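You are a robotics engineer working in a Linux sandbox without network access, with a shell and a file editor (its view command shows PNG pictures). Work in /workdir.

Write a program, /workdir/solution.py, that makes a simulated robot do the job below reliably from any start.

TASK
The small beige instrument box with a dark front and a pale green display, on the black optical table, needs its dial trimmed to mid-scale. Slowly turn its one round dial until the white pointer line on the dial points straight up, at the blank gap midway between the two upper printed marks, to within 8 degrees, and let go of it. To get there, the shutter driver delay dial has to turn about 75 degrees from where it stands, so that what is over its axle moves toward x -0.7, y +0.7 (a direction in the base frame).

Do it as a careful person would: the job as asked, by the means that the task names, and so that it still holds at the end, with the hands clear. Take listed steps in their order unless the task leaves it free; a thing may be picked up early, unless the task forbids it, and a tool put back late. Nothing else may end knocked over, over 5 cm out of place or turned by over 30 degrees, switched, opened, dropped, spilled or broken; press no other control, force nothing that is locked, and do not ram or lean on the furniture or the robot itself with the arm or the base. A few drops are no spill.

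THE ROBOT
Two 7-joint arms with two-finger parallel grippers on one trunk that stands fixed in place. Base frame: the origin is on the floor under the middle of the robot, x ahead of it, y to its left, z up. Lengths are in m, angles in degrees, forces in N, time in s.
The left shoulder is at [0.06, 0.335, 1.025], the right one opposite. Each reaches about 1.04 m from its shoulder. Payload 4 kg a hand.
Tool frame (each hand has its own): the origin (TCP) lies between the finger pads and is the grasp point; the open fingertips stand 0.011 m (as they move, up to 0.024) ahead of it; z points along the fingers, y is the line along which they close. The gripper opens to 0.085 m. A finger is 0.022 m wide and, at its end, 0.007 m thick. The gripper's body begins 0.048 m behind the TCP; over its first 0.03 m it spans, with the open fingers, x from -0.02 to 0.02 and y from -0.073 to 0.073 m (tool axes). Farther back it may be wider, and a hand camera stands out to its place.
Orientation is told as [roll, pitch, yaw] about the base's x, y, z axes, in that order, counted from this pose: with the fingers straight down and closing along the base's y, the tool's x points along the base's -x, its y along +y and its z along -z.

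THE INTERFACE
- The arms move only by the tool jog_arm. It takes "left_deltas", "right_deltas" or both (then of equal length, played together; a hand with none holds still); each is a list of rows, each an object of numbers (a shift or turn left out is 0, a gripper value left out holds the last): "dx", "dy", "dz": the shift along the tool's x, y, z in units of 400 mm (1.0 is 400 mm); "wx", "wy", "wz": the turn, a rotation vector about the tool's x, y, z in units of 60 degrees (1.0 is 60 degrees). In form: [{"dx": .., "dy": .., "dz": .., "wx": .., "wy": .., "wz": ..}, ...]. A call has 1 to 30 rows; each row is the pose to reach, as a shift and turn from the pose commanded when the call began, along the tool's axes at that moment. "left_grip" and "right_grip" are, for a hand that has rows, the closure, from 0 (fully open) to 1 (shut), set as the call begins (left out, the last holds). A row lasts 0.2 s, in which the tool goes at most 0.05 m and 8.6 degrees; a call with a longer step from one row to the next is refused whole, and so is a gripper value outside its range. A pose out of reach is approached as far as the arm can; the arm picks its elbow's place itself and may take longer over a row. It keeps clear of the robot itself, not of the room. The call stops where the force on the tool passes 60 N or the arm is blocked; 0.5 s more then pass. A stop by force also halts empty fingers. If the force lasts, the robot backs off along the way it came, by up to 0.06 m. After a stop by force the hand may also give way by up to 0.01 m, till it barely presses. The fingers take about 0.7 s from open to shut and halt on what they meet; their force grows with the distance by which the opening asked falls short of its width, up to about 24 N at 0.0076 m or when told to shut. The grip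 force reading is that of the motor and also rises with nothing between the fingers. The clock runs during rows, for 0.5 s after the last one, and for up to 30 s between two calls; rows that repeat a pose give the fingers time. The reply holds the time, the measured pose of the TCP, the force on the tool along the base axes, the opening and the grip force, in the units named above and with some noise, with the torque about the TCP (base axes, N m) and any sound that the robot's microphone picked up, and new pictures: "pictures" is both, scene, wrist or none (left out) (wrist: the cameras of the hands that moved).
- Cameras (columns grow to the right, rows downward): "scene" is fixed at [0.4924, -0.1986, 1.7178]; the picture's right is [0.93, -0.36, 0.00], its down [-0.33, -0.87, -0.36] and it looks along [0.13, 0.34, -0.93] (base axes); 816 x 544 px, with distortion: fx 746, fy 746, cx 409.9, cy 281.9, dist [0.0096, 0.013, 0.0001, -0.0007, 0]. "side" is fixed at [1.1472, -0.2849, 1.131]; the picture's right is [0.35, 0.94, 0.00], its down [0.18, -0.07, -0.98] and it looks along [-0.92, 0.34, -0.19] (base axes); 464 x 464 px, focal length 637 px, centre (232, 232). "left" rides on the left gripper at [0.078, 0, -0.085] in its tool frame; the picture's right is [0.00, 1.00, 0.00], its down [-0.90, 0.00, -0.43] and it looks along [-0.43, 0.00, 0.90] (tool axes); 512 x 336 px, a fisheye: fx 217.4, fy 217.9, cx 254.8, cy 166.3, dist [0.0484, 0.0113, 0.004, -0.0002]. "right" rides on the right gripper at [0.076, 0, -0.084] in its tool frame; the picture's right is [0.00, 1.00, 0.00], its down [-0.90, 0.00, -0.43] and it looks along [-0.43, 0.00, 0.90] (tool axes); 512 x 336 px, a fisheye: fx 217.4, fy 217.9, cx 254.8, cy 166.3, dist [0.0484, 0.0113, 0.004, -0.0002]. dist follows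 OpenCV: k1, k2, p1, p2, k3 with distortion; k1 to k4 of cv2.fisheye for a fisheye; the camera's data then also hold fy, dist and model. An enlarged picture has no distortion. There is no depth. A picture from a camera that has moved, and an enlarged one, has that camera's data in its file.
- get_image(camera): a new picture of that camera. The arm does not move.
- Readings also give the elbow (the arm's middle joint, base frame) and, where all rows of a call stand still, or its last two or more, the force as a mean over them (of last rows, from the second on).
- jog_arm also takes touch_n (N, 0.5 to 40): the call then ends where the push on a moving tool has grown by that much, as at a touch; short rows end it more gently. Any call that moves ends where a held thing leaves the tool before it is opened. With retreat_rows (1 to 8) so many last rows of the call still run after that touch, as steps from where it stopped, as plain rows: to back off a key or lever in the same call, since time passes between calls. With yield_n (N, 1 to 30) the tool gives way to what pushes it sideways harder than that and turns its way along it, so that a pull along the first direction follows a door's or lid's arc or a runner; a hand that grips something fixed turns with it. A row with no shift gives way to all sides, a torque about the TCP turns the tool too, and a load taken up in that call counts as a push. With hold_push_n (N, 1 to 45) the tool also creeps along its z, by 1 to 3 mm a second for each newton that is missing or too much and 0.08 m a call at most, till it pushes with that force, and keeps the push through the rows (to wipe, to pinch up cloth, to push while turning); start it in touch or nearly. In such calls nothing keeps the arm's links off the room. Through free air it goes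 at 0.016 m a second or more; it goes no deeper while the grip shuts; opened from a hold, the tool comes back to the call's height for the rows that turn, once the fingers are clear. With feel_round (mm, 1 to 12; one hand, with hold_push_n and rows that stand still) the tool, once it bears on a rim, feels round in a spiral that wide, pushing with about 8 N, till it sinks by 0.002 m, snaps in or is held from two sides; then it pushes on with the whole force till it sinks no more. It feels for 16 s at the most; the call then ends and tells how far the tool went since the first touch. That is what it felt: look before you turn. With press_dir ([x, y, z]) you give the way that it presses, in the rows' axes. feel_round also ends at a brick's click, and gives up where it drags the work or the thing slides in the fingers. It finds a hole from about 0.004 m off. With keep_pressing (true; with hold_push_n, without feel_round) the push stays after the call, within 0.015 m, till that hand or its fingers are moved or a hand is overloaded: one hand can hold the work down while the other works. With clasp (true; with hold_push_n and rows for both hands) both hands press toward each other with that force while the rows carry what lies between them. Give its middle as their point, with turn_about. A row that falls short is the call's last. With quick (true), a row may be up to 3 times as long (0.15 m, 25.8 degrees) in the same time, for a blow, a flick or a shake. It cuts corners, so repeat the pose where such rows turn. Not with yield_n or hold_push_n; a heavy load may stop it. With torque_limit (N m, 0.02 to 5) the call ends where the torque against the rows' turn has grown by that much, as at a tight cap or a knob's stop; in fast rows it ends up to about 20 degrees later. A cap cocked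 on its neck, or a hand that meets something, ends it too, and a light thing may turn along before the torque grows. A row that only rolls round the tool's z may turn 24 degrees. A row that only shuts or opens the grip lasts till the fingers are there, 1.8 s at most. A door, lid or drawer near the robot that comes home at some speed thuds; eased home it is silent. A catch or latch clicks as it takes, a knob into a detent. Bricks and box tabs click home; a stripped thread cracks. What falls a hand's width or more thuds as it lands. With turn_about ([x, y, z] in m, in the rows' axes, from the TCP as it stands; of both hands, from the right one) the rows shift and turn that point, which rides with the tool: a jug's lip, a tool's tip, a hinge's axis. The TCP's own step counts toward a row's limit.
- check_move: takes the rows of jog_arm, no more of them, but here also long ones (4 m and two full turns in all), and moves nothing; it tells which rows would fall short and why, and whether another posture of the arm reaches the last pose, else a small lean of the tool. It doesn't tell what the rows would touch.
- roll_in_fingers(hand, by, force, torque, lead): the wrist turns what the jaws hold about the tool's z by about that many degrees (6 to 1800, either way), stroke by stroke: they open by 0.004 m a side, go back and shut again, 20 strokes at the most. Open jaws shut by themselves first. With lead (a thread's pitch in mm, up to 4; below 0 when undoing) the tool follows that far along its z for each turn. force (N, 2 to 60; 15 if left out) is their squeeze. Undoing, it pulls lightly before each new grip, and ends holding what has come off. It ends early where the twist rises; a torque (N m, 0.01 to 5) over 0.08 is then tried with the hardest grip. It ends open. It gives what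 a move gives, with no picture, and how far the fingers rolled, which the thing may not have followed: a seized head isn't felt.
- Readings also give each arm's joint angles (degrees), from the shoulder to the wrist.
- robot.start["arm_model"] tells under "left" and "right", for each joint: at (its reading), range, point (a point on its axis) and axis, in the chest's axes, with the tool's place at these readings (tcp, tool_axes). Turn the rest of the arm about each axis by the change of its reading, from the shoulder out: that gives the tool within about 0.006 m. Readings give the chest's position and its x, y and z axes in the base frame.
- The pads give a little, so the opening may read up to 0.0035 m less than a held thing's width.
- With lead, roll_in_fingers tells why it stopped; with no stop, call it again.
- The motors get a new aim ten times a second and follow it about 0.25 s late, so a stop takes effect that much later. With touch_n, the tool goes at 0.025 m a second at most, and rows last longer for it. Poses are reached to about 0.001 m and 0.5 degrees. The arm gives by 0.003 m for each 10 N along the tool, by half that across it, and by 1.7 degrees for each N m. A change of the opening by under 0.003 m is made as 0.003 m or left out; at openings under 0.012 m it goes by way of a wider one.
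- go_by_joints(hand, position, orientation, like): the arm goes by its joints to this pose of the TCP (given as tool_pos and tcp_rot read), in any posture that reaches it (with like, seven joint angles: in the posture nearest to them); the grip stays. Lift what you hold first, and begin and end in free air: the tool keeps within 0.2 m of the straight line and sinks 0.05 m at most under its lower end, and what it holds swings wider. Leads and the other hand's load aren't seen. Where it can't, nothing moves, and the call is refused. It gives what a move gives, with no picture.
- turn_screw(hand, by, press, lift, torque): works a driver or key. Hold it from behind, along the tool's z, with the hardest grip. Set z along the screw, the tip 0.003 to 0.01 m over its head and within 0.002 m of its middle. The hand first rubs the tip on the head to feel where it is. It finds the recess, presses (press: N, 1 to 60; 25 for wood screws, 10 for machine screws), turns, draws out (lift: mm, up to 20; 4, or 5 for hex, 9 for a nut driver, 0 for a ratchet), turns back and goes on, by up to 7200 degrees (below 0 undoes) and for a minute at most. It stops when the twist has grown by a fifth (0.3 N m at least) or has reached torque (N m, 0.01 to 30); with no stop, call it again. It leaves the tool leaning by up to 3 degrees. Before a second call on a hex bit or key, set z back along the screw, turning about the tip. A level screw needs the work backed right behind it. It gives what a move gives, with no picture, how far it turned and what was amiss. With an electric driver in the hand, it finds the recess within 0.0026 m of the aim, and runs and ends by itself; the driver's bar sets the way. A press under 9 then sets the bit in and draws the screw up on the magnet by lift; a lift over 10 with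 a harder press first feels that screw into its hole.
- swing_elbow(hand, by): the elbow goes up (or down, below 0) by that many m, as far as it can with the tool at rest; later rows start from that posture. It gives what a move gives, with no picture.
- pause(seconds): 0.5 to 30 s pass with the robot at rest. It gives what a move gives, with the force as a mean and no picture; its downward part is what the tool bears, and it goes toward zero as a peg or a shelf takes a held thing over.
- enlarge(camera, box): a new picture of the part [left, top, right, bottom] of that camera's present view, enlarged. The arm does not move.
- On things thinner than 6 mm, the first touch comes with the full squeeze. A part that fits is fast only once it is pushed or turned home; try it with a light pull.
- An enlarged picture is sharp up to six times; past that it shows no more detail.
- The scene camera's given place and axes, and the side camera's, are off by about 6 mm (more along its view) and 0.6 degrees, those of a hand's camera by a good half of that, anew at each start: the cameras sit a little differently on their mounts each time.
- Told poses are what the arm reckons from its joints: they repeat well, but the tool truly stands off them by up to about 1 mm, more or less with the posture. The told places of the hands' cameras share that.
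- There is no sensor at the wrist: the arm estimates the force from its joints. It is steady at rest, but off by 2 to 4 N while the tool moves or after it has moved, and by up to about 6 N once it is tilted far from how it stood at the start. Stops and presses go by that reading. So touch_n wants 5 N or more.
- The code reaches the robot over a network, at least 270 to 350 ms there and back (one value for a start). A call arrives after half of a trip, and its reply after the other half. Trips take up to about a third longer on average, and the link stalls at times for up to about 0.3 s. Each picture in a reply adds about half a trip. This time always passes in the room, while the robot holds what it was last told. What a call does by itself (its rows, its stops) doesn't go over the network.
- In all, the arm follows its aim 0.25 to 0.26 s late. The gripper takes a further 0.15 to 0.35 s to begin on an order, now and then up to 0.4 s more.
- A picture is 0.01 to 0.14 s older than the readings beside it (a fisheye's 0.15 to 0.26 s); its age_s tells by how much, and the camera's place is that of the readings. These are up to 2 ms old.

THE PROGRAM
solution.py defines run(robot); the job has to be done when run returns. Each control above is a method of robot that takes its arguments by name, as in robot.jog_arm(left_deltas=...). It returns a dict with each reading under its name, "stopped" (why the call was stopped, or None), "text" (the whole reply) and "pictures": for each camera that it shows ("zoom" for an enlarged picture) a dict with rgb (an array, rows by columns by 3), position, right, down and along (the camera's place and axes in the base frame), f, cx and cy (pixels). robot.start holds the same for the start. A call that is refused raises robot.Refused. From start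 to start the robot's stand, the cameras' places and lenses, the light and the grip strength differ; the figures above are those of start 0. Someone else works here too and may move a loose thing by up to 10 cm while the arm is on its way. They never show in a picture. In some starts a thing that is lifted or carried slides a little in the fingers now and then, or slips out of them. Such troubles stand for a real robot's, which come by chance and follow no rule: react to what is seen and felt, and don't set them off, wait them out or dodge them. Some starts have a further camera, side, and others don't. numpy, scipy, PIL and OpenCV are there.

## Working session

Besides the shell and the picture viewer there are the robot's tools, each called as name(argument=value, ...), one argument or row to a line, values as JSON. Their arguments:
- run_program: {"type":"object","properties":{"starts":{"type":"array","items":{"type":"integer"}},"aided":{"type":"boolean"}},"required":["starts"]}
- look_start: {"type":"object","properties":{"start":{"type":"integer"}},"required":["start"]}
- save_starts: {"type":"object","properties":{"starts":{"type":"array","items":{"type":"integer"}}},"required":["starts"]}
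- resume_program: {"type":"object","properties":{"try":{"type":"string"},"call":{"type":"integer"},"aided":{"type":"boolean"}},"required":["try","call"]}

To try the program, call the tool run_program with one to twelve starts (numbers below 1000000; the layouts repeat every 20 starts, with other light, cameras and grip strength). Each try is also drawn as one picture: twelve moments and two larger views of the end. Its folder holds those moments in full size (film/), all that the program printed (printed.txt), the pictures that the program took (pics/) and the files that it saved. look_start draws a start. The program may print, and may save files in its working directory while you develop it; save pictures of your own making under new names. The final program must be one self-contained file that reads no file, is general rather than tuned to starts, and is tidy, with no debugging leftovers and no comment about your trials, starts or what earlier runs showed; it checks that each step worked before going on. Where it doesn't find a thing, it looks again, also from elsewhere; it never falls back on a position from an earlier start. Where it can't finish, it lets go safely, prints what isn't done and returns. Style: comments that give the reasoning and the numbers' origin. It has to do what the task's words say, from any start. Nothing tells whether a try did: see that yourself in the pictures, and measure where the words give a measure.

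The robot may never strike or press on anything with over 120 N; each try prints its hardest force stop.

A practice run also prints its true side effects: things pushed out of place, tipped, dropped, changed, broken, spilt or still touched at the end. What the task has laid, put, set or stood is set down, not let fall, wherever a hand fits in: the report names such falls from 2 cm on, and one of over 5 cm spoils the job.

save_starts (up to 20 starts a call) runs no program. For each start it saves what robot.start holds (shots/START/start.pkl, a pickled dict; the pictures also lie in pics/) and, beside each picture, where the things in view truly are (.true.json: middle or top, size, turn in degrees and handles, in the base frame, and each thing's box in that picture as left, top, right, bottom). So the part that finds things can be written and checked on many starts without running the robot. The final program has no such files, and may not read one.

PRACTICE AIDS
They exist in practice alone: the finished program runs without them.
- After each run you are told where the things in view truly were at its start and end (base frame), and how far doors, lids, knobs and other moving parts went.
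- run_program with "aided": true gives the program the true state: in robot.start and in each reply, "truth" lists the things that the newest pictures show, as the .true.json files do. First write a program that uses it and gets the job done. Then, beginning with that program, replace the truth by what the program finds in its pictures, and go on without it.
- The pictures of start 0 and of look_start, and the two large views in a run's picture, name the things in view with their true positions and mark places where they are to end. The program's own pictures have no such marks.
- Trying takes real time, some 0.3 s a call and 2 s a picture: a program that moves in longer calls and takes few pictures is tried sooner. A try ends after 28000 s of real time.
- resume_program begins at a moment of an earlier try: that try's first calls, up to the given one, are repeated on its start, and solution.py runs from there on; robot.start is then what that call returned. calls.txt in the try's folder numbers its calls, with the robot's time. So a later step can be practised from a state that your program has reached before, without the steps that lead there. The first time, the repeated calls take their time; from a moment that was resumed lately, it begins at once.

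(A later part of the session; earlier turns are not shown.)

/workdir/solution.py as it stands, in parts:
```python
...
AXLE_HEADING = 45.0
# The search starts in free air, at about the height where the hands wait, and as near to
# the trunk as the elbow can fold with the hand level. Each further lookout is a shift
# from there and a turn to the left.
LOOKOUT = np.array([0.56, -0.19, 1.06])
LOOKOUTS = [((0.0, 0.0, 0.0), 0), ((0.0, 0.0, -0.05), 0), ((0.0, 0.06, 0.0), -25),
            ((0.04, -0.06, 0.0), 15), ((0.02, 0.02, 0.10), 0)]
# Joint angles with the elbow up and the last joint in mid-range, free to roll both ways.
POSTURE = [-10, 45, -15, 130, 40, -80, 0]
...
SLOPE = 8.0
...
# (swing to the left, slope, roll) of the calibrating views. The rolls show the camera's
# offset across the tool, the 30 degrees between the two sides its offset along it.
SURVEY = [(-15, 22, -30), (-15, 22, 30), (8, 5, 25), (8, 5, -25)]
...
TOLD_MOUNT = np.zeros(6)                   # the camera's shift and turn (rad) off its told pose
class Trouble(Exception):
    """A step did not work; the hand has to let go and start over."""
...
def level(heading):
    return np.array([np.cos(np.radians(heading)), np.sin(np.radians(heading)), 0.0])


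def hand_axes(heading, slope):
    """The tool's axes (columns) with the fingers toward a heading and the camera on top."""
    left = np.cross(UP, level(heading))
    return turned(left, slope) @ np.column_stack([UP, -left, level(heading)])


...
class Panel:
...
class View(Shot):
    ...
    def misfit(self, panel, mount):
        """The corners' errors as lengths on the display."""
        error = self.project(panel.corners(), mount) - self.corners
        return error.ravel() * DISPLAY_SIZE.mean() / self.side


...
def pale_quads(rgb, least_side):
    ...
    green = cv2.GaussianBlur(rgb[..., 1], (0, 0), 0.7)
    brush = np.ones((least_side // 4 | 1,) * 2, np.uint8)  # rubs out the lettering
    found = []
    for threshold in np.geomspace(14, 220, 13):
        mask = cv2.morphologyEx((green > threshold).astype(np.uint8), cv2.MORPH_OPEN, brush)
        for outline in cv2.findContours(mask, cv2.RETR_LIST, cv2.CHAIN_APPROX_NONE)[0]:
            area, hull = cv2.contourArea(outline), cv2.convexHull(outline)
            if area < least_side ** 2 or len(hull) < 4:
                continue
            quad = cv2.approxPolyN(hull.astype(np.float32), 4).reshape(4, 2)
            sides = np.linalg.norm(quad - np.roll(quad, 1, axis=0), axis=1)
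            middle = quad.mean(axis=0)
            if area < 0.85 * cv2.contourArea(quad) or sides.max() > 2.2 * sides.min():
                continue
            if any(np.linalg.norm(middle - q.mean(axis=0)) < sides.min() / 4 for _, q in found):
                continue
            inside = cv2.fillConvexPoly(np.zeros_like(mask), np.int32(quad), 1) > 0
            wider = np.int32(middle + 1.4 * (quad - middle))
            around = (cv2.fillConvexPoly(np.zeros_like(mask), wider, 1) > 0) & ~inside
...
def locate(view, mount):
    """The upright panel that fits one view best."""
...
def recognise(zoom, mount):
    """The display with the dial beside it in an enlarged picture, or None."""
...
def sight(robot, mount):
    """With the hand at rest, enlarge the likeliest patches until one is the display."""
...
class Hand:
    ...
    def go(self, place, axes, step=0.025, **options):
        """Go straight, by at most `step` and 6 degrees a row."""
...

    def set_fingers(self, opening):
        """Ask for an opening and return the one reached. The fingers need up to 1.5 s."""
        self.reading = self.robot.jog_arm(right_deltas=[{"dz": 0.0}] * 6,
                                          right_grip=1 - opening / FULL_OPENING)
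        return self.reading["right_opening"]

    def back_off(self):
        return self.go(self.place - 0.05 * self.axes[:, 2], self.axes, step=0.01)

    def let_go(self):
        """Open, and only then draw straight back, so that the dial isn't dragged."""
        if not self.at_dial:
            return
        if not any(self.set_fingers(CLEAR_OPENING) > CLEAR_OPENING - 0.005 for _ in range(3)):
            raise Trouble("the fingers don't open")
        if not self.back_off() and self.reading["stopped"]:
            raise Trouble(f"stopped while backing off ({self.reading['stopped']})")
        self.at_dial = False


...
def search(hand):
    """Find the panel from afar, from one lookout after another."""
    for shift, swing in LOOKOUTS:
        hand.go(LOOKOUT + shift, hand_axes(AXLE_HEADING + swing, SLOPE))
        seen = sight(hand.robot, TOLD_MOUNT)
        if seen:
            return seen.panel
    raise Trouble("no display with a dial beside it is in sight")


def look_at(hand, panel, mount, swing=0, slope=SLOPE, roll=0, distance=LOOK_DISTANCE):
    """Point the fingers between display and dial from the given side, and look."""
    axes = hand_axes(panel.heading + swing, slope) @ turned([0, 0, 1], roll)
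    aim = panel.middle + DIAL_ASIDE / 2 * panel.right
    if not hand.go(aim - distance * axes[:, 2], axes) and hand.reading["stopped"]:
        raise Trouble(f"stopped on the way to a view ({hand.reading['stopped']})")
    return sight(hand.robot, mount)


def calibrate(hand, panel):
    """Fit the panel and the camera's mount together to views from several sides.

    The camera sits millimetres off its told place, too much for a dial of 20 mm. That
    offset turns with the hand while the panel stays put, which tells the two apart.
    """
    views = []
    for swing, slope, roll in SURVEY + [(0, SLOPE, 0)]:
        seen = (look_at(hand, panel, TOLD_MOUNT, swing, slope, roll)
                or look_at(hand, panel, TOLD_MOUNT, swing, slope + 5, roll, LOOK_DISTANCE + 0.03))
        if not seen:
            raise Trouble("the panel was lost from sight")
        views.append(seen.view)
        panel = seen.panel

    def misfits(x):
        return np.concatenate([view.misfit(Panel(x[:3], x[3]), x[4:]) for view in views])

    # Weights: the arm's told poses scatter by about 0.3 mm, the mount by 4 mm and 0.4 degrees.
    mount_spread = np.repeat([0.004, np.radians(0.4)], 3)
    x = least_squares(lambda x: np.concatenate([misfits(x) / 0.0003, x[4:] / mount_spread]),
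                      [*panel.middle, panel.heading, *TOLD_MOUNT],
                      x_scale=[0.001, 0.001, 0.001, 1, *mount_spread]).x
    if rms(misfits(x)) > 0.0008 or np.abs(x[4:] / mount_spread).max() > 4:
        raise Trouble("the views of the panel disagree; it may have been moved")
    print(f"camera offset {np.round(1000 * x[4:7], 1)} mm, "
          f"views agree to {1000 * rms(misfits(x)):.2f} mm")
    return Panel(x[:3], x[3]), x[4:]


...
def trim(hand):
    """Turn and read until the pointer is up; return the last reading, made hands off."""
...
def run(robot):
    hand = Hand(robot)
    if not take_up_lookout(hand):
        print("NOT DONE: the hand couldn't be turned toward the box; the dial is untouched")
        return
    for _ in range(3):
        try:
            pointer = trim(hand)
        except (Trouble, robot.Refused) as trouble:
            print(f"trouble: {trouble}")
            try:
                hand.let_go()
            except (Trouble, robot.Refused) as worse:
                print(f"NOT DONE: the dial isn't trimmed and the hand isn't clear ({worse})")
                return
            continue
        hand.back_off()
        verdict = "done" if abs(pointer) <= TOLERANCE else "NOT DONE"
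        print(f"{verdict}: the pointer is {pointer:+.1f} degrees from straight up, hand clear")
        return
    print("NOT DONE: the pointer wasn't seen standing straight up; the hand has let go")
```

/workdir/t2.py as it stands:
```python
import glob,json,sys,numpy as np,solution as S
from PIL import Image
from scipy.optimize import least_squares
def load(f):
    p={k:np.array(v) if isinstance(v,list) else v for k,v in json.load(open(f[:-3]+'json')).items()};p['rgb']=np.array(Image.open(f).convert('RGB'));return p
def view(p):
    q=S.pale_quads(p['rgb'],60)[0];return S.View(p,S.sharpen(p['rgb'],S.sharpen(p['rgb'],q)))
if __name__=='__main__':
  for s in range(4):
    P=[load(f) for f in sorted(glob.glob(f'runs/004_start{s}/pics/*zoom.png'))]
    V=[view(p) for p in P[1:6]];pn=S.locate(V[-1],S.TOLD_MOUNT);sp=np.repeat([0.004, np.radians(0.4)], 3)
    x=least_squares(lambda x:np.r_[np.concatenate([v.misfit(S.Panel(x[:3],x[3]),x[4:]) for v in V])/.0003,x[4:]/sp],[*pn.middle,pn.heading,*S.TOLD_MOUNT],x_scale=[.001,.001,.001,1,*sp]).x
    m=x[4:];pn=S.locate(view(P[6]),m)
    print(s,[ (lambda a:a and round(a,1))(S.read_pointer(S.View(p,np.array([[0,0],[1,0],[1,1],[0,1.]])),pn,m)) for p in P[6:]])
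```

run_program(
  starts=[5,6,7,8,9,10,11,12,13,14,15,16],
)

```text
start 5: the program ran to its end; ended at 85 s after 48 calls; force stops 0; side effects: none; picture: runs/006_start5/film.png
truly, at the start (base frame, m): shutter driver delay dial middle [0.803, -0.01, 0.903], turned to 165.0 degrees (shut 0.0, open 180.0); shutter driver power button middle [0.745, 0.056, 0.899], slid to -0.0 (shut 0.0, open 0.002); first gantry mirror tilt knob middle [0.6, 0.478, 1.017], turned to 0.0 degrees (shut -180.0, open 180.0); first gantry mirror pan knob middle [0.6, 0.512, 0.983], turned to -0.0 degrees (shut -180.0, open 180.0)
truly, at the end (base frame, m): shutter driver delay dial middle [0.803, -0.01, 0.903], turned to 89.5 degrees (shut 0.0, open 180.0); shutter driver power button middle [0.745, 0.057, 0.899], slid to -0.0 (shut 0.0, open 0.002); shutter driver middle [0.863, 0.099, 0.905], turned -45.0 degrees; first gantry mirror tilt knob middle [0.6, 0.478, 1.017], turned to 0.0 degrees (shut -180.0, open 180.0); infrared viewer card middle [1.061, -0.212, 0.85], turned 75.0 degrees; first gantry mirror pan knob middle [0.6, 0.512, 0.983], turned to -0.0 degrees (shut -180.0, open 180.0)
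truly, parts that move: shutter driver delay dial turns from 0 (shut) to 180 (open) degrees: 165 at the start, 89.5 to 165 on the way, 89.5 at the end; shutter driver power button slides from 0 (shut) to 2 (open) mm: -0 at the start, -0 to -0 on the way, -0 at the end; first gantry mirror tilt knob turns from -180 (shut) to 180 (open) degrees: 0 at the start, 0 to 0 on the way, 0 at the end; first gantry mirror pan knob turns from -180 (shut) to 180 (open) degrees: -0 at the start, -0 to -0 on the way, -0 at the end
camera offset [-3.2  1.1  3. ] mm, views agree to 0.16 mm
pointer turned from +74.1 to +29.7 degrees
pointer turned from +29.7 to -0.2 degrees
done: the pointer is -0.2 degrees from straight up, hand clear

start 6: the program ran to its end; ended at 84 s after 46 calls; force stops 0; side effects: none; picture: runs/006_start6/film.png
truly, at the start (base frame, m): shutter driver delay dial middle [0.803, 0.06, 0.903], turned to 165.0 degrees (shut 0.0, open 180.0); shutter driver power button middle [0.745, 0.127, 0.899], slid to -0.0 (shut 0.0, open 0.002); first gantry mirror tilt knob middle [0.6, 0.549, 1.017], turned to 0.0 degrees (shut -180.0, open 180.0)
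truly, at the end (base frame, m): shutter driver delay dial middle [0.803, 0.06, 0.903], turned to 90.0 degrees (shut 0.0, open 180.0); shutter driver power button middle [0.745, 0.127, 0.899], slid to -0.0 (shut 0.0, open 0.002); shutter driver middle [0.863, 0.169, 0.905], turned -45.0 degrees; infrared viewer card middle [1.061, -0.142, 0.85], turned 75.0 degrees; first gantry mirror tilt knob middle [0.6, 0.549, 1.017], turned to 0.0 degrees (shut -180.0, open 180.0)
truly, parts that move: shutter driver delay dial turns from 0 (shut) to 180 (open) degrees: 165 at the start, 90 to 165 on the way, 90 at the end; shutter driver power button slides from 0 (shut) to 2 (open) mm: -0 at the start, -0 to -0 on the way, -0 at the end; first gantry mirror tilt knob turns from -180 (shut) to 180 (open) degrees: 0 at the start, 0 to 0 on the way, 0 at the end
camera offset [0.3 1.5 2.8] mm, views agree to 0.16 mm
pointer turned from +74.1 to +29.3 degrees
pointer turned from +29.3 to -0.0 degrees
done: the pointer is -0.0 degrees from straight up, hand clear

start 7: the program ran to its end; ended at 81 s after 47 calls; force stops 0; side effects: none; picture: runs/006_start7/film.png
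truly, at the start (base frame, m): shutter driver delay dial middle [0.768, 0.025, 0.903], turned to 165.0 degrees (shut 0.0, open 180.0); first gantry mirror tilt knob middle [0.565, 0.513, 1.017], turned to 0.0 degrees (shut -180.0, open 180.0); shutter driver power button middle [0.71, 0.092, 0.899], slid to -0.0 (shut 0.0, open 0.002); first gantry mirror pan knob middle [0.565, 0.547, 0.983], turned to -0.0 degrees (shut -180.0, open 180.0)
truly, at the end (base frame, m): shutter driver delay dial middle [0.768, 0.025, 0.903], turned to 90.3 degrees (shut 0.0, open 180.0); shutter driver power button middle [0.71, 0.092, 0.899], slid to -0.0 (shut 0.0, open 0.002); shutter driver middle [0.827, 0.134, 0.905], turned -45.0 degrees; first gantry mirror tilt knob middle [0.565, 0.513, 1.017], turned to 0.0 degrees (shut -180.0, open 180.0); first gantry mirror pan knob middle [0.565, 0.547, 0.983], turned to -0.0 degrees (shut -180.0, open 180.0); infrared viewer card middle [1.025, -0.177, 0.85], turned 75.0 degrees
truly, parts that move: shutter driver delay dial turns from 0 (shut) to 180 (open) degrees: 165 at the start, 90.3 to 165 on the way, 90.3 at the end; first gantry mirror tilt knob turns from -180 (shut) to 180 (open) degrees: 0 at the start, 0 to 0 on the way, 0 at the end; shutter driver power button slides from 0 (shut) to 2 (open) mm: -0 at the start, -0 to -0 on the way, -0 at the end; first gantry mirror pan knob turns from -180 (shut) to 180 (open) degrees: -0 at the start, -0 to -0 on the way, -0 at the end
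camera offset [ 0.2 -2.6  6.7] mm, views agree to 0.12 mm
pointer turned from +73.8 to +29.7 degrees
pointer turned from +29.7 to +0.1 degrees
done: the pointer is +0.1 degrees from straight up, hand clear

start 8: the program ran to its end; ended at 82 s after 46 calls; force stops 0; side effects: none; picture: runs/006_start8/film.png
truly, at the start (base frame, m): shutter driver delay dial middle [0.732, -0.01, 0.903], turned to 165.0 degrees (shut 0.0, open 180.0); first gantry mirror tilt knob middle [0.529, 0.478, 1.017], turned to 0.0 degrees (shut -180.0, open 180.0); shutter driver power button middle [0.674, 0.056, 0.899], slid to -0.0 (shut 0.0, open 0.002); first gantry mirror pan knob middle [0.529, 0.512, 0.983], turned to -0.0 degrees (shut -180.0, open 180.0); shutter driver middle [0.792, 0.099, 0.905], turned -45.0 degrees
truly, at the end (base frame, m): shutter driver delay dial middle [0.732, -0.01, 0.903], turned to 90.0 degrees (shut 0.0, open 180.0); shutter driver power button middle [0.674, 0.057, 0.899], slid to -0.0 (shut 0.0, open 0.002); shutter driver middle [0.792, 0.099, 0.905], turned -45.0 degrees; first gantry mirror tilt knob middle [0.529, 0.478, 1.017], turned to 0.0 degrees (shut -180.0, open 180.0); first gantry mirror pan knob middle [0.529, 0.512, 0.983], turned to -0.0 degrees (shut -180.0, open 180.0); infrared viewer card middle [0.99, -0.212, 0.85], turned 75.0 degrees
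truly, parts that move: shutter driver delay dial turns from 0 (shut) to 180 (open) degrees: 165 at the start, 90 to 165 on the way, 90 at the end; first gantry mirror tilt knob turns from -180 (shut) to 180 (open) degrees: 0 at the start, 0 to 0 on the way, 0 at the end; shutter driver power button slides from 0 (shut) to 2 (open) mm: -0 at the start, -0 to -0 on the way, -0 at the end; first gantry mirror pan knob turns from -180 (shut) to 180 (open) degrees: -0 at the start, -0 to -0 on the way, -0 at the end
camera offset [ 0.5 -0.6  0.7] mm, views agree to 0.07 mm
pointer turned from +74.6 to +29.6 degrees
pointer turned from +29.6 to +0.0 degrees
done: the pointer is +0.0 degrees from straight up, hand clear

start 9: the program ran to its end; ended at 86 s after 47 calls; force stops 0; side effects: none; picture: runs/006_start9/film.png
truly, at the start (base frame, m): shutter driver delay dial middle [0.803, -0.01, 0.903], turned to 165.0 degrees (shut 0.0, open 180.0); first gantry mirror tilt knob middle [0.6, 0.478, 1.017], turned to 0.0 degrees (shut -180.0, open 180.0); first gantry mirror pan knob middle [0.6, 0.512, 0.983], turned to -0.0 degrees (shut -180.0, open 180.0); shutter driver power button middle [0.745, 0.056, 0.899], slid to -0.0 (shut 0.0, open 0.002)
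truly, at the end (base frame, m): shutter driver delay dial middle [0.802, -0.009, 0.903], turned to 89.6 degrees (shut 0.0, open 180.0); shutter driver power button middle [0.745, 0.057, 0.899], slid to -0.0 (shut 0.0, open 0.002); shutter driver middle [0.862, 0.099, 0.905], turned -45.0 degrees; first gantry mirror tilt knob middle [0.6, 0.478, 1.017], turned to 0.0 degrees (shut -180.0, open 180.0); first gantry mirror pan knob middle [0.6, 0.512, 0.983], turned to -0.0 degrees (shut -180.0, open 180.0); infrared viewer card middle [1.061, -0.212, 0.85], turned 75.0 degrees
truly, parts that move: shutter driver delay dial turns from 0 (shut) to 180 (open) degrees: 165 at the start, 89.6 to 165 on the way, 89.6 at the end; first gantry mirror tilt knob turns from -180 (shut) to 180 (open) degrees: 0 at the start, 0 to 0 on the way, 0 at the end; first gantry mirror pan knob turns from -180 (shut) to 180 (open) degrees: -0 at the start, -0 to -0 on the way, -0 at the end; shutter driver power button slides from 0 (shut) to 2 (open) mm: -0 at the start, -0 to -0 on the way, -0 at the end
camera offset [ 0.  -3.2 11. ] mm, views agree to 0.11 mm
pointer turned from +75.2 to +29.8 degrees
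pointer turned from +29.8 to -0.5 degrees
done: the pointer is -0.5 degrees from straight up, hand clear

start 10: the program ran to its end; ended at 86 s after 46 calls; force stops 0; side effects: none; picture: runs/006_start10/film.png
truly, at the start (base frame, m): shutter driver delay dial middle [0.803, 0.06, 0.903], turned to 165.0 degrees (shut 0.0, open 180.0); first gantry mirror tilt knob middle [0.6, 0.549, 1.017], turned to 0.0 degrees (shut -180.0, open 180.0); first gantry mirror pan knob middle [0.6, 0.583, 0.983], turned to -0.0 degrees (shut -180.0, open 180.0); shutter driver power button middle [0.745, 0.127, 0.899], slid to -0.0 (shut 0.0, open 0.002)
truly, at the end (base frame, m): shutter driver delay dial middle [0.802, 0.061, 0.903], turned to 89.5 degrees (shut 0.0, open 180.0); shutter driver power button middle [0.745, 0.128, 0.899], slid to -0.0 (shut 0.0, open 0.002); shutter driver middle [0.862, 0.17, 0.905], turned -45.0 degrees; first gantry mirror tilt knob middle [0.6, 0.549, 1.017], turned to 0.0 degrees (shut -180.0, open 180.0); first gantry mirror pan knob middle [0.6, 0.583, 0.983], turned to -0.0 degrees (shut -180.0, open 180.0); infrared viewer card middle [1.061, -0.141, 0.85], turned 75.0 degrees
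truly, parts that move: shutter driver delay dial turns from 0 (shut) to 180 (open) degrees: 165 at the start, 89.5 to 165 on the way, 89.5 at the end; first gantry mirror tilt knob turns from -180 (shut) to 180 (open) degrees: 0 at the start, 0 to 0 on the way, 0 at the end; first gantry mirror pan knob turns from -180 (shut) to 180 (open) degrees: -0 at the start, -0 to -0 on the way, -0 at the end; shutter driver power button slides from 0 (shut) to 2 (open) mm: -0 at the start, -0 to -0 on the way, -0 at the end
camera offset [-0.3 -0.   4.2] mm, views agree to 0.09 mm
pointer turned from +74.2 to +29.8 degrees
pointer turned from +29.8 to -0.6 degrees
done: the pointer is -0.6 degrees from straight up, hand clear

start 11: the program ran to its end; ended at 81 s after 46 calls; force stops 0; side effects: none; picture: runs/006_start11/film.png
truly, at the start (base frame, m): shutter driver delay dial middle [0.768, 0.025, 0.903], turned to 165.0 degrees (shut 0.0, open 180.0); shutter driver power button middle [0.71, 0.092, 0.899], slid to -0.0 (shut 0.0, open 0.002); first gantry mirror tilt knob middle [0.565, 0.513, 1.017], turned to 0.0 degrees (shut -180.0, open 180.0); first gantry mirror pan knob middle [0.565, 0.547, 0.983], turned to -0.0 degrees (shut -180.0, open 180.0); shutter driver middle [0.827, 0.134, 0.905], turned -45.0 degrees
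truly, at the end (base frame, m): shutter driver delay dial middle [0.768, 0.025, 0.903], turned to 89.6 degrees (shut 0.0, open 180.0); shutter driver power button middle [0.71, 0.092, 0.899], slid to -0.0 (shut 0.0, open 0.002); shutter driver middle [0.827, 0.134, 0.905], turned -45.0 degrees; first gantry mirror tilt knob middle [0.565, 0.513, 1.017], turned to 0.0 degrees (shut -180.0, open 180.0); first gantry mirror pan knob middle [0.565, 0.547, 0.983], turned to -0.0 degrees (shut -180.0, open 180.0); infrared viewer card middle [1.025, -0.177, 0.85], turned 75.0 degrees
truly, parts that move: shutter driver delay dial turns from 0 (shut) to 180 (open) degrees: 165 at the start, 89.6 to 165 on the way, 89.6 at the end; shutter driver power button slides from 0 (shut) to 2 (open) mm: -0 at the start, -0 to -0 on the way, -0 at the end; first gantry mirror tilt knob turns from -180 (shut) to 180 (open) degrees: 0 at the start, 0 to 0 on the way, 0 at the end; first gantry mirror pan knob turns from -180 (shut) to 180 (open) degrees: -0 at the start, -0 to -0 on the way, -0 at the end
camera offset [ 1.1 -4.3  0.4] mm, views agree to 0.09 mm
pointer turned from +74.0 to +29.6 degrees
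pointer turned from +29.6 to -0.2 degrees
done: the pointer is -0.2 degrees from straight up, hand clear

start 12: the program ran to its end; ended at 86 s after 47 calls; force stops 0; side effects: none; picture: runs/006_start12/film.png
truly, at the start (base frame, m): shutter driver delay dial middle [0.732, -0.01, 0.903], turned to 165.0 degrees (shut 0.0, open 180.0); shutter driver power button middle [0.674, 0.056, 0.899], slid to -0.0 (shut 0.0, open 0.002); first gantry mirror tilt knob middle [0.529, 0.478, 1.017], turned to 0.0 degrees (shut -180.0, open 180.0); shutter driver middle [0.792, 0.099, 0.905], turned -45.0 degrees; first gantry mirror pan knob middle [0.529, 0.512, 0.983], turned to -0.0 degrees (shut -180.0, open 180.0)
truly, at the end (base frame, m): shutter driver delay dial middle [0.733, -0.011, 0.903], turned to 90.1 degrees (shut 0.0, open 180.0); shutter driver power button middle [0.675, 0.056, 0.899], slid to -0.0 (shut 0.0, open 0.002); shutter driver middle [0.792, 0.099, 0.905], turned -45.0 degrees; first gantry mirror tilt knob middle [0.529, 0.478, 1.017], turned to 0.0 degrees (shut -180.0, open 180.0); first gantry mirror pan knob middle [0.529, 0.512, 0.983], turned to -0.0 degrees (shut -180.0, open 180.0); infrared viewer card middle [0.99, -0.212, 0.85], turned 75.0 degrees
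truly, parts that move: shutter driver delay dial turns from 0 (shut) to 180 (open) degrees: 165 at the start, 90.1 to 165 on the way, 90.1 at the end; shutter driver power button slides from 0 (shut) to 2 (open) mm: -0 at the start, -0 to -0 on the way, -0 at the end; first gantry mirror tilt knob turns from -180 (shut) to 180 (open) degrees: 0 at the start, 0 to 0 on the way, 0 at the end; first gantry mirror pan knob turns from -180 (shut) to 180 (open) degrees: -0 at the start, -0 to -0 on the way, -0 at the end
camera offset [ 0.8 -2.8 -0.7] mm, views agree to 0.09 mm
pointer turned from +74.9 to +29.5 degrees
pointer turned from +29.5 to -0.3 degrees
done: the pointer is -0.3 degrees from straight up, hand clear

start 13: the program ran to its end; ended at 84 s after 46 calls; force stops 0; side effects: none; picture: runs/006_start13/film.png
truly, at the start (base frame, m): shutter driver delay dial middle [0.803, -0.01, 0.903], turned to 165.0 degrees (shut 0.0, open 180.0); shutter driver power button middle [0.745, 0.056, 0.899], slid to -0.0 (shut 0.0, open 0.002); first gantry mirror tilt knob middle [0.6, 0.478, 1.017], turned to 0.0 degrees (shut -180.0, open 180.0); first gantry mirror pan knob middle [0.6, 0.512, 0.983], turned to -0.0 degrees (shut -180.0, open 180.0)
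truly, at the end (base frame, m): shutter driver delay dial middle [0.802, -0.01, 0.903], turned to 90.2 degrees (shut 0.0, open 180.0); shutter driver power button middle [0.745, 0.057, 0.899], slid to -0.0 (shut 0.0, open 0.002); shutter driver middle [0.862, 0.099, 0.905], turned -45.0 degrees; first gantry mirror tilt knob middle [0.6, 0.478, 1.017], turned to 0.0 degrees (shut -180.0, open 180.0); infrared viewer card middle [1.061, -0.212, 0.85], turned 75.0 degrees; first gantry mirror pan knob middle [0.6, 0.512, 0.983], turned to -0.0 degrees (shut -180.0, open 180.0)
truly, parts that move: shutter driver delay dial turns from 0 (shut) to 180 (open) degrees: 165 at the start, 90.2 to 165 on the way, 90.2 at the end; shutter driver power button slides from 0 (shut) to 2 (open) mm: -0 at the start, -0 to -0 on the way, -0 at the end; first gantry mirror tilt knob turns from -180 (shut) to 180 (open) degrees: 0 at the start, 0 to 0 on the way, 0 at the end; first gantry mirror pan knob turns from -180 (shut) to 180 (open) degrees: -0 at the start, -0 to -0 on the way, -0 at the end
camera offset [ 3.2 -4.3 -5.3] mm, views agree to 0.16 mm
pointer turned from +73.7 to +29.2 degrees
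pointer turned from +29.2 to +0.3 degrees
done: the pointer is +0.3 degrees from straight up, hand clear

start 14: the program ran to its end; ended at 87 s after 46 calls; force stops 0; side effects: none; picture: runs/006_start14/film.png
truly, at the start (base frame, m): shutter driver delay dial middle [0.803, 0.06, 0.903], turned to 165.0 degrees (shut 0.0, open 180.0); first gantry mirror tilt knob middle [0.6, 0.549, 1.017], turned to 0.0 degrees (shut -180.0, open 180.0); shutter driver power button middle [0.745, 0.127, 0.899], slid to -0.0 (shut 0.0, open 0.002); first gantry mirror pan knob middle [0.6, 0.583, 0.983], turned to -0.0 degrees (shut -180.0, open 180.0); shutter driver middle [0.863, 0.17, 0.905], turned -45.0 degrees
truly, at the end (base frame, m): shutter driver delay dial middle [0.802, 0.061, 0.903], turned to 90.3 degrees (shut 0.0, open 180.0); shutter driver power button middle [0.745, 0.128, 0.899], slid to -0.0 (shut 0.0, open 0.002); shutter driver middle [0.863, 0.17, 0.905], turned -45.0 degrees; first gantry mirror tilt knob middle [0.6, 0.549, 1.017], turned to 0.0 degrees (shut -180.0, open 180.0); first gantry mirror pan knob middle [0.6, 0.583, 0.983], turned to -0.0 degrees (shut -180.0, open 180.0); infrared viewer card middle [1.061, -0.141, 0.85], turned 75.0 degrees
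truly, parts that move: shutter driver delay dial turns from 0 (shut) to 180 (open) degrees: 165 at the start, 90.3 to 165 on the way, 90.3 at the end; first gantry mirror tilt knob turns from -180 (shut) to 180 (open) degrees: 0 at the start, 0 to 0 on the way, 0 at the end; shutter driver power button slides from 0 (shut) to 2 (open) mm: -0 at the start, -0 to -0 on the way, -0 at the end; first gantry mirror pan knob turns from -180 (shut) to 180 (open) degrees: -0 at the start, -0 to -0 on the way, -0 at the end
camera offset [ 0.7  1.4 -2.3] mm, views agree to 0.14 mm
pointer turned from +75.1 to +29.7 degrees
pointer turned from +29.7 to +0.7 degrees
done: the pointer is +0.7 degrees from straight up, hand clear

start 15: the program ran to its end; ended at 84 s after 46 calls; force stops 0; side effects: none; picture: runs/006_start15/film.png
truly, at the start (base frame, m): shutter driver delay dial middle [0.768, 0.025, 0.903], turned to 165.0 degrees (shut 0.0, open 180.0); shutter driver power button middle [0.71, 0.092, 0.899], slid to -0.0 (shut 0.0, open 0.002); first gantry mirror tilt knob middle [0.565, 0.513, 1.017], turned to 0.0 degrees (shut -180.0, open 180.0); first gantry mirror pan knob middle [0.565, 0.547, 0.983], turned to -0.0 degrees (shut -180.0, open 180.0)
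truly, at the end (base frame, m): shutter driver delay dial middle [0.767, 0.025, 0.903], turned to 89.6 degrees (shut 0.0, open 180.0); shutter driver power button middle [0.71, 0.092, 0.899], slid to -0.0 (shut 0.0, open 0.002); shutter driver middle [0.827, 0.134, 0.905], turned -45.0 degrees; first gantry mirror tilt knob middle [0.565, 0.513, 1.017], turned to 0.0 degrees (shut -180.0, open 180.0); infrared viewer card middle [1.025, -0.177, 0.85], turned 75.0 degrees; first gantry mirror pan knob middle [0.565, 0.547, 0.983], turned to -0.0 degrees (shut -180.0, open 180.0)
truly, parts that move: shutter driver delay dial turns from 0 (shut) to 180 (open) degrees: 165 at the start, 89.6 to 165 on the way, 89.6 at the end; shutter driver power button slides from 0 (shut) to 2 (open) mm: -0 at the start, -0 to -0 on the way, -0 at the end; first gantry mirror tilt knob turns from -180 (shut) to 180 (open) degrees: 0 at the start, 0 to 0 on the way, 0 at the end; first gantry mirror pan knob turns from -180 (shut) to 180 (open) degrees: -0 at the start, -0 to -0 on the way, -0 at the end
camera offset [-0.2  1.1  6.6] mm, views agree to 0.08 mm
pointer turned from +74.1 to +29.6 degrees
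pointer turned from +29.6 to -0.6 degrees
done: the pointer is -0.6 degrees from straight up, hand clear

start 16: the program ran to its end; ended at 82 s after 46 calls; force stops 0; side effects: none; picture: runs/006_start16/film.png
truly, at the start (base frame, m): shutter driver delay dial middle [0.803, 0.06, 0.903], turned to 165.0 degrees (shut 0.0, open 180.0); first gantry mirror tilt knob middle [0.6, 0.549, 1.017], turned to 0.0 degrees (shut -180.0, open 180.0); first gantry mirror pan knob middle [0.6, 0.583, 0.983], turned to -0.0 degrees (shut -180.0, open 180.0); shutter driver power button middle [0.745, 0.127, 0.899], slid to -0.0 (shut 0.0, open 0.002); shutter driver middle [0.863, 0.17, 0.905], turned -45.0 degrees
truly, at the end (base frame, m): shutter driver delay dial middle [0.803, 0.06, 0.903], turned to 90.4 degrees (shut 0.0, open 180.0); shutter driver power button middle [0.745, 0.127, 0.899], slid to -0.0 (shut 0.0, open 0.002); shutter driver middle [0.863, 0.17, 0.905], turned -45.0 degrees; first gantry mirror tilt knob middle [0.6, 0.549, 1.017], turned to 0.0 degrees (shut -180.0, open 180.0); first gantry mirror pan knob middle [0.6, 0.583, 0.983], turned to -0.0 degrees (shut -180.0, open 180.0); infrared viewer card middle [1.061, -0.142, 0.85], turned 75.0 degrees
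truly, parts that move: shutter driver delay dial turns from 0 (shut) to 180 (open) degrees: 165 at the start, 90.4 to 165 on the way, 90.4 at the end; first gantry mirror tilt knob turns from -180 (shut) to 180 (open) degrees: 0 at the start, 0 to 0 on the way, 0 at the end; first gantry mirror pan knob turns from -180 (shut) to 180 (open) degrees: -0 at the start, -0 to -0 on the way, -0 at the end; shutter driver power button slides from 0 (shut) to 2 (open) mm: -0 at the start, -0 to -0 on the way, -0 at the end
camera offset [-0.1 -0.5  1.1] mm, views agree to 0.20 mm
pointer turned from +74.0 to +29.8 degrees
pointer turned from +29.8 to +0.3 degrees
done: the pointer is +0.3 degrees from straight up, hand clear
```

```bash
cd /workdir; cp solution.py good1.py; cat > t4.py <<'E'
import glob,json,sys,numpy as np,solution as S
from t2 import load
from scipy.optimize import least_squares
for s in range(5,17):
    T={x['name']:x for x in json.load(open(f'shots/{s}/pics/000_scene.true.json'))['things']}['shutter driver delay dial']
    P=[load(f) for f in sorted(glob.glob(f'runs/006_start{s}/pics/*zoom.png'))]
    R=[S.recognise(p,S.TOLD_MOUNT) for p in P];V=[r.view for r in R if r]
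    pn=S.locate(V[5],S.TOLD_MOUNT);sp=np.repeat([0.004, np.radians(0.4)], 3)
    x=least_squares(lambda x:np.r_[np.concatenate([v.misfit(S.Panel(x[:3],x[3]),x[4:]) for v in V[1:6]])/.0003,x[4:]/sp],[*pn.middle,pn.heading,*S.TOLD_MOUNT],x_scale=[.001,.001,.001,1,*sp]).x
    m=x[4:];pn=S.locate(V[6],m);e=pn.dial_face-T['centre']
    print(s,''.join('x' if r else '.' for r in R),'right,up,in',np.round(1000*np.array([e@pn.right,e[2],e@pn.inward]),1),round(pn.heading,2),(m/sp).round(1))
E
python3 t4.py
```

```text
5 ..xxxxxxx.x.x right,up,in [ 0.1  0.3 -8.2] 44.62 [-0.8  0.3  0.8  0.4  0.2 -0.4]
6 xxxxxxx.x.x right,up,in [ 1.   0.5 -5.1] 44.85 [ 0.1  0.4  0.7 -0.1  0.2  0.2]
7 .xxxxxxx.x.x right,up,in [-0.4  0.1 -8.4] 45.26 [ 0.1 -0.6  1.7  0.1 -0.2  0.9]
8 xxxxxxx.x.x right,up,in [ 0.2  0.4 -6.7] 45.0 [ 0.1 -0.2  0.2  0.3  0.3 -0.6]
9 .xxxxxxx.x.x right,up,in [-0.3  0.5 -8.3] 45.03 [ 0.  -0.8  2.7  0.4 -0.2 -0.1]
10 xxxxxxx.x.x right,up,in [-1.2  0.2 -7.9] 44.9 [-0.1 -0.   1.1 -0.1 -0.3  0.2]
11 xxxxxxx.x.x right,up,in [-0.2  0.3 -7. ] 44.82 [ 0.3 -1.1  0.1  0.5  0.7 -0.2]
12 .xxxxxxx.x.x right,up,in [ 0.3 -0.1 -8.8] 45.06 [ 0.2 -0.7 -0.2 -0.3  0.  -0.2]
13 xxxxxxx.x.x right,up,in [-0.9  1.8 -7.7] 44.97 [ 0.8 -1.1 -1.3  0.6  0.2  0.5]
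14 xxxxxxx.x.x right,up,in [-2.1  0.1 -7.7] 45.27 [ 0.2  0.3 -0.6  0.3  0.2  0.6]
15 xxxxxxx.x.x right,up,in [-0.1  0.4 -7.8] 44.83 [-0.   0.3  1.7 -0.9  0.2 -0.2]
16 xxxxxxx.x.x right,up,in [ 0.4 -0.7 -5.9] 45.23 [-0.  -0.1  0.3  0.6  0.1  0.9]
```

View /workdir/runs/006_start12/film.png

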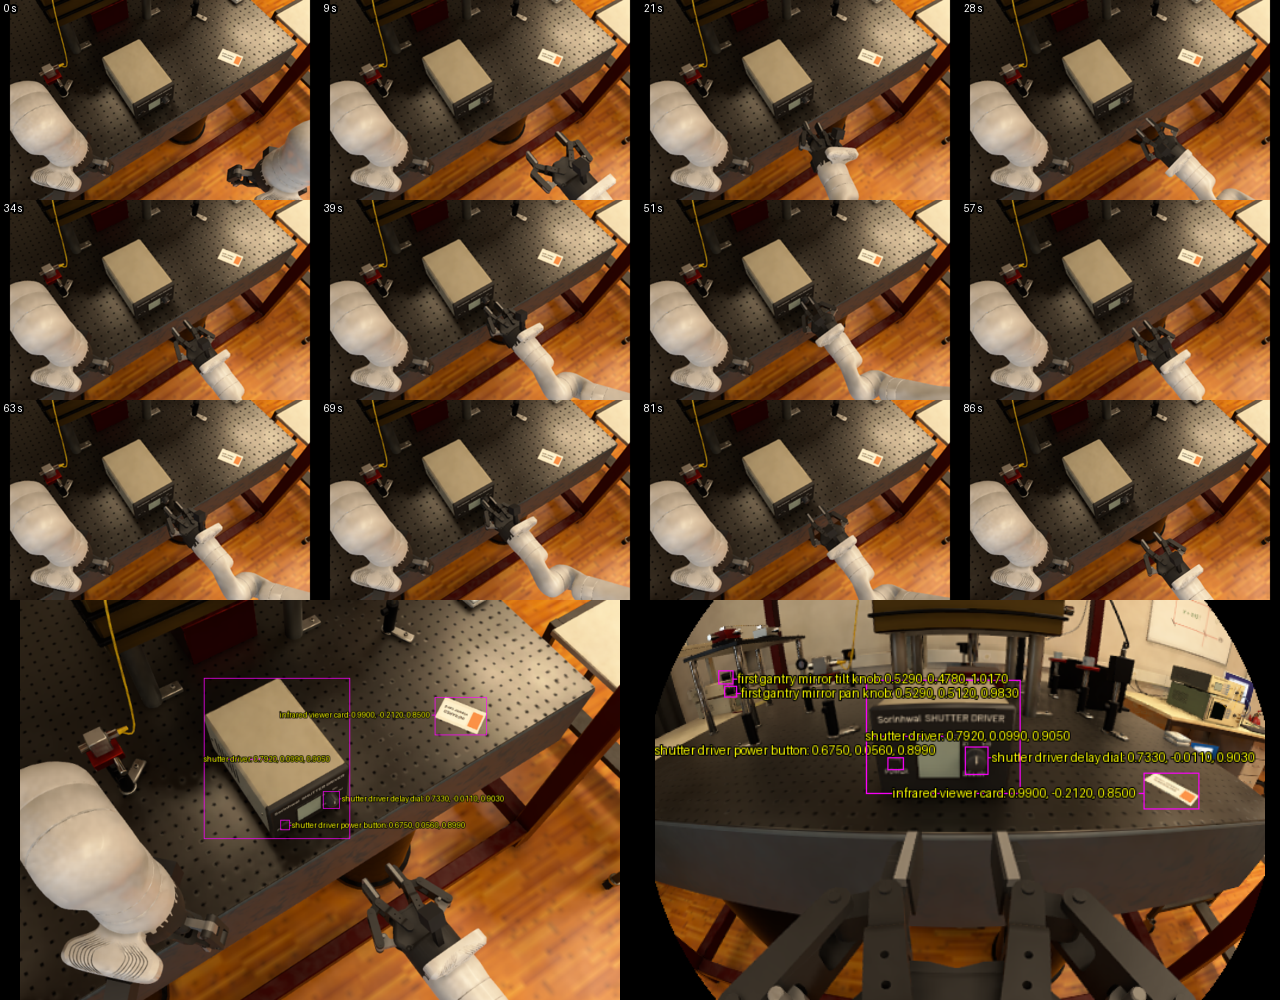

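```bash
cd /workdir; python3 - <<'E'
s=open('good1.py').read()
def rep(a,b):
    global s
    assert s.count(a)==1,a
    s=s.replace(a,b)
rep('''    def set_fingers(self, opening):''','''    def travel(self, place, axes, **options):
        """Go through free air. Falling a little short does no harm there; a stop does."""
        if not self.go(place, axes, **options) and self.reading["stopped"]:
            raise Trouble(f"the arm was stopped on its way ({self.reading['stopped']})")

    def set_fingers(self, opening):''')
rep("        return self.go(self.place - 0.05 * self.axes[:, 2], self.axes, step=0.01)","        self.travel(self.place - 0.05 * self.axes[:, 2], self.axes, step=0.01)")
rep('''        if not self.back_off() and self.reading["stopped"]:
            raise Trouble(f"stopped while backing off ({self.reading['stopped']})")
''','''        self.back_off()
''')
rep("        hand.go(LOOKOUT + shift,","        hand.travel(LOOKOUT + shift,")
rep('''    if not hand.go(aim - distance * axes[:, 2], axes) and hand.reading["stopped"]:
        raise Trouble(f"stopped on the way to a view ({hand.reading['stopped']})")
''','''    hand.travel(aim - distance * axes[:, 2], axes)
''')
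rep('''    # Weights: the arm's told poses scatter by about 0.3 mm, the mount by 4 mm and 0.4 degrees.
    mount_spread = np.repeat([0.004, np.radians(0.4)], 3)
''','''    # Weights: the arm's told poses scatter by about 0.3 mm; the mount by 4 mm (more along
    # the view) and 0.4 degrees.
    mount_spread = np.array([0.004, 0.004, 0.007, *np.radians([0.4, 0.4, 0.4])])
''')
rep('''            pointer = trim(hand)
''','''            pointer = trim(hand)
            hand.back_off()
''')
rep('''            continue
        hand.back_off()
''','''            continue
''')
rep("the 30 degrees between the two sides","the wide angle between the two sides")
open('final.py','w').write(s)
open('solution.py','w').write(s+'''

_run, _stroke, _sight, _search = run, stroke, sight, search
N = {'stroke': 0, 'search': 0}
def stroke(hand, panel, mount, degrees):
    N['stroke'] += 1
    if N['stroke'] == 1:
        panel = Panel(panel.middle + 0.02 * panel.right, panel.heading)
    if N['stroke'] == 3:
        degrees = 0.5
    _stroke(hand, panel, mount, degrees)
def search(hand):
    N['search'] += 1
    if N['search'] == 1:
        for shift, swing in LOOKOUTS:
            ok = hand.go(LOOKOUT + shift, hand_axes(AXLE_HEADING + swing, SLOPE))
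            s = sight(hand.robot, TOLD_MOUNT)
            print(ok, s and np.round(s.panel.dial_face, 3), hand.reading['right_joint angles'], hand.reading['right_elbow'])
    return _search(hand)
''')
E
```

```text
(no output)
```

run_program(
  starts=[12,14],
)

```text
start 12: the program ran to its end; ended at 186 s after 139 calls; force stops 0; side effects: none; picture: runs/007_start12/film.png
truly, at the start (base frame, m): shutter driver delay dial middle [0.732, -0.01, 0.903], turned to 165.0 degrees (shut 0.0, open 180.0); shutter driver power button middle [0.674, 0.056, 0.899], slid to -0.0 (shut 0.0, open 0.002); first gantry mirror tilt knob middle [0.529, 0.478, 1.017], turned to 0.0 degrees (shut -180.0, open 180.0); shutter driver middle [0.792, 0.099, 0.905], turned -45.0 degrees; first gantry mirror pan knob middle [0.529, 0.512, 0.983], turned to -0.0 degrees (shut -180.0, open 180.0)
truly, at the end (base frame, m): shutter driver delay dial middle [0.733, -0.011, 0.903], turned to 90.4 degrees (shut 0.0, open 180.0); shutter driver power button middle [0.675, 0.056, 0.899], slid to -0.0 (shut 0.0, open 0.002); shutter driver middle [0.792, 0.099, 0.905], turned -45.0 degrees; first gantry mirror tilt knob middle [0.529, 0.478, 1.017], turned to 0.0 degrees (shut -180.0, open 180.0); first gantry mirror pan knob middle [0.529, 0.512, 0.983], turned to -0.0 degrees (shut -180.0, open 180.0); infrared viewer card middle [0.99, -0.212, 0.85], turned 75.0 degrees
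truly, parts that move: shutter driver delay dial turns from 0 (shut) to 180 (open) degrees: 165 at the start, 90.4 to 165 on the way, 90.4 at the end; shutter driver power button slides from 0 (shut) to 2 (open) mm: -0 at the start, -0 to -0 on the way, -0 at the end; first gantry mirror tilt knob turns from -180 (shut) to 180 (open) degrees: 0 at the start, 0 to 0 on the way, 0 at the end; first gantry mirror pan knob turns from -180 (shut) to 180 (open) degrees: -0 at the start, -0 to -0 on the way, -0 at the end
True [ 0.724 -0.017  0.902] [-33.0, 29.4, -23.0, 133.2, 63.4, -62.9, -11.8] [0.228, -0.446, 1.3931]
True [ 0.724 -0.017  0.902] [-30.2, 38.5, -19.9, 134.9, 60.7, -67.4, -0.9] [0.2819, -0.4658, 1.3551]
True None [2.4, 26.5, -27.7, 143.8, -9.4, -71.5, 13.9] [0.245, -0.328, 1.4031]
True [ 0.724 -0.018  0.903] [-40.8, 39.3, -22.2, 108.0, 97.3, -68.3, -35.8] [0.256, -0.5071, 1.352]
True None [-34.7, 15.6, -28.9, 123.4, 69.2, -53.7, -36.3] [0.147, -0.3979, 1.4311]
camera offset [ 1.  -3.2 -0.9] mm, views agree to 0.15 mm
trouble: the dial isn't in front of the fingers
camera offset [ 1.2 -3.4 -1. ] mm, views agree to 0.17 mm
pointer turned from +74.8 to +28.4 degrees
pointer turned from +28.4 to +29.5 degrees
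trouble: the dial didn't follow the fingers
camera offset [ 0.8 -3.  -0.6] mm, views agree to 0.17 mm
pointer turned from +29.6 to +0.2 degrees
done: the pointer is +0.2 degrees from straight up, hand clear

start 14: the program ran to its end; ended at 191 s after 121 calls; force stops 0; side effects: none; picture: runs/007_start14/film.png
truly, at the start (base frame, m): shutter driver delay dial middle [0.803, 0.06, 0.903], turned to 165.0 degrees (shut 0.0, open 180.0); first gantry mirror tilt knob middle [0.6, 0.549, 1.017], turned to 0.0 degrees (shut -180.0, open 180.0); shutter driver power button middle [0.745, 0.127, 0.899], slid to -0.0 (shut 0.0, open 0.002); first gantry mirror pan knob middle [0.6, 0.583, 0.983], turned to -0.0 degrees (shut -180.0, open 180.0); shutter driver middle [0.863, 0.17, 0.905], turned -45.0 degrees
truly, at the end (base frame, m): shutter driver delay dial middle [0.803, 0.061, 0.903], turned to 90.5 degrees (shut 0.0, open 180.0); shutter driver power button middle [0.745, 0.128, 0.899], slid to -0.0 (shut 0.0, open 0.002); shutter driver middle [0.863, 0.17, 0.905], turned -45.0 degrees; first gantry mirror tilt knob middle [0.6, 0.549, 1.017], turned to 0.0 degrees (shut -180.0, open 180.0); first gantry mirror pan knob middle [0.6, 0.583, 0.983], turned to -0.0 degrees (shut -180.0, open 180.0); infrared viewer card middle [1.061, -0.141, 0.85], turned 75.0 degrees
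truly, parts that move: shutter driver delay dial turns from 0 (shut) to 180 (open) degrees: 165 at the start, 90.5 to 165 on the way, 90.5 at the end; first gantry mirror tilt knob turns from -180 (shut) to 180 (open) degrees: 0 at the start, 0 to 0 on the way, 0 at the end; shutter driver power button slides from 0 (shut) to 2 (open) mm: -0 at the start, -0 to -0 on the way, -0 at the end; first gantry mirror pan knob turns from -180 (shut) to 180 (open) degrees: -0 at the start, -0 to -0 on the way, -0 at the end
True [0.795 0.057 0.903] [-32.3, 29.4, -22.2, 133.4, 63.1, -63.5, -11.7] [0.23, -0.4441, 1.393]
True [0.795 0.057 0.902] [-30.6, 38.8, -20.4, 135.0, 60.6, -67.3, -0.6] [0.283, -0.4681, 1.3541]
True [0.796 0.056 0.904] [2.3, 26.7, -27.9, 143.9, -9.5, -71.8, 14.2] [0.246, -0.3291, 1.4021]
True [0.795 0.056 0.903] [-40.9, 39.2, -22.2, 108.2, 97.2, -68.3, -35.8] [0.2558, -0.5071, 1.3518]
True [0.795 0.056 0.904] [-34.7, 15.5, -28.9, 123.5, 69.2, -53.6, -36.2] [0.1462, -0.397, 1.431]
camera offset [ 0.8  1.1 -2.1] mm, views agree to 0.09 mm
trouble: the dial isn't in front of the fingers
camera offset [ 0.9  1.  -1.7] mm, views agree to 0.11 mm
pointer turned from +74.2 to +29.6 degrees
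pointer turned from +29.6 to +29.6 degrees
trouble: the dial didn't follow the fingers
camera offset [ 1.   0.6 -1.8] mm, views agree to 0.12 mm
pointer turned from +29.4 to +0.3 degrees
done: the pointer is +0.3 degrees from straight up, hand clear
```

```bash
cd /workdir; python3 - <<'E'
from PIL import Image
import glob
f=sorted(glob.glob('runs/007_start12/pics/*_right.png'))[1:6]
W=Image.new('RGB',(512*3,336))
for j,i in enumerate((0,2,4)): W.paste(Image.open(f[i]),(512*j,0))
W.save('v.png')
E
```

```text
(no output)
```

View /workdir/v.png

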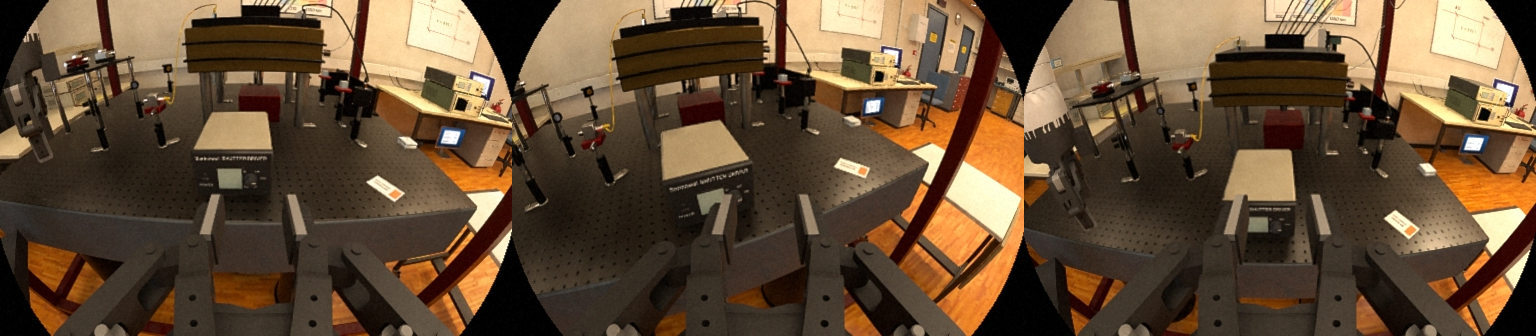

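```bash
cd /workdir; python3 - <<'E'
s=open('final.py').read()
def rep(a,b):
    global s
    assert s.count(a)==1,a
    s=s.replace(a,b)
rep('''# the trunk as the elbow can fold with the hand level. Each further lookout is a shift
# from there and a turn to the left.
''','''# the trunk as the elbow can fold with the hand level. Each lookout is (shift from there,
# swing to the left, slope); the higher or nearer, the steeper, to see over the fingertips.
''')
rep('''LOOKOUTS = [((0.0, 0.0, 0.0), 0), ((0.0, 0.0, -0.05), 0), ((0.0, 0.06, 0.0), -25),
            ((0.04, -0.06, 0.0), 15), ((0.02, 0.02, 0.10), 0)]
''','''LOOKOUTS = [((0.0, 0.0, 0.0), 0, 8), ((0.0, 0.0, -0.05), 0, 12), ((0.0, 0.06, 0.0), -25, 22),
            ((0.04, -0.06, 0.0), 15, 12), ((0.0, 0.0, 0.08), 0, 22)]
''')
rep("    for shift, swing in LOOKOUTS:","    for shift, swing, slope in LOOKOUTS:")
rep("hand_axes(AXLE_HEADING + swing, SLOPE))","hand_axes(AXLE_HEADING + swing, slope))")
open('final.py','w').write(s)
open('solution.py','w').write(s+'''

_search = search
def search(hand):
    for shift, swing, slope in LOOKOUTS:
        ok = hand.go(LOOKOUT + shift, hand_axes(AXLE_HEADING + swing, slope))
        s = sight(hand.robot, TOLD_MOUNT)
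        print(ok, s and np.round(s.panel.dial_face, 3), hand.reading['right_joint angles'], hand.reading['right_elbow'])
    return s.panel
''')
E
```

```text
(no output)
```

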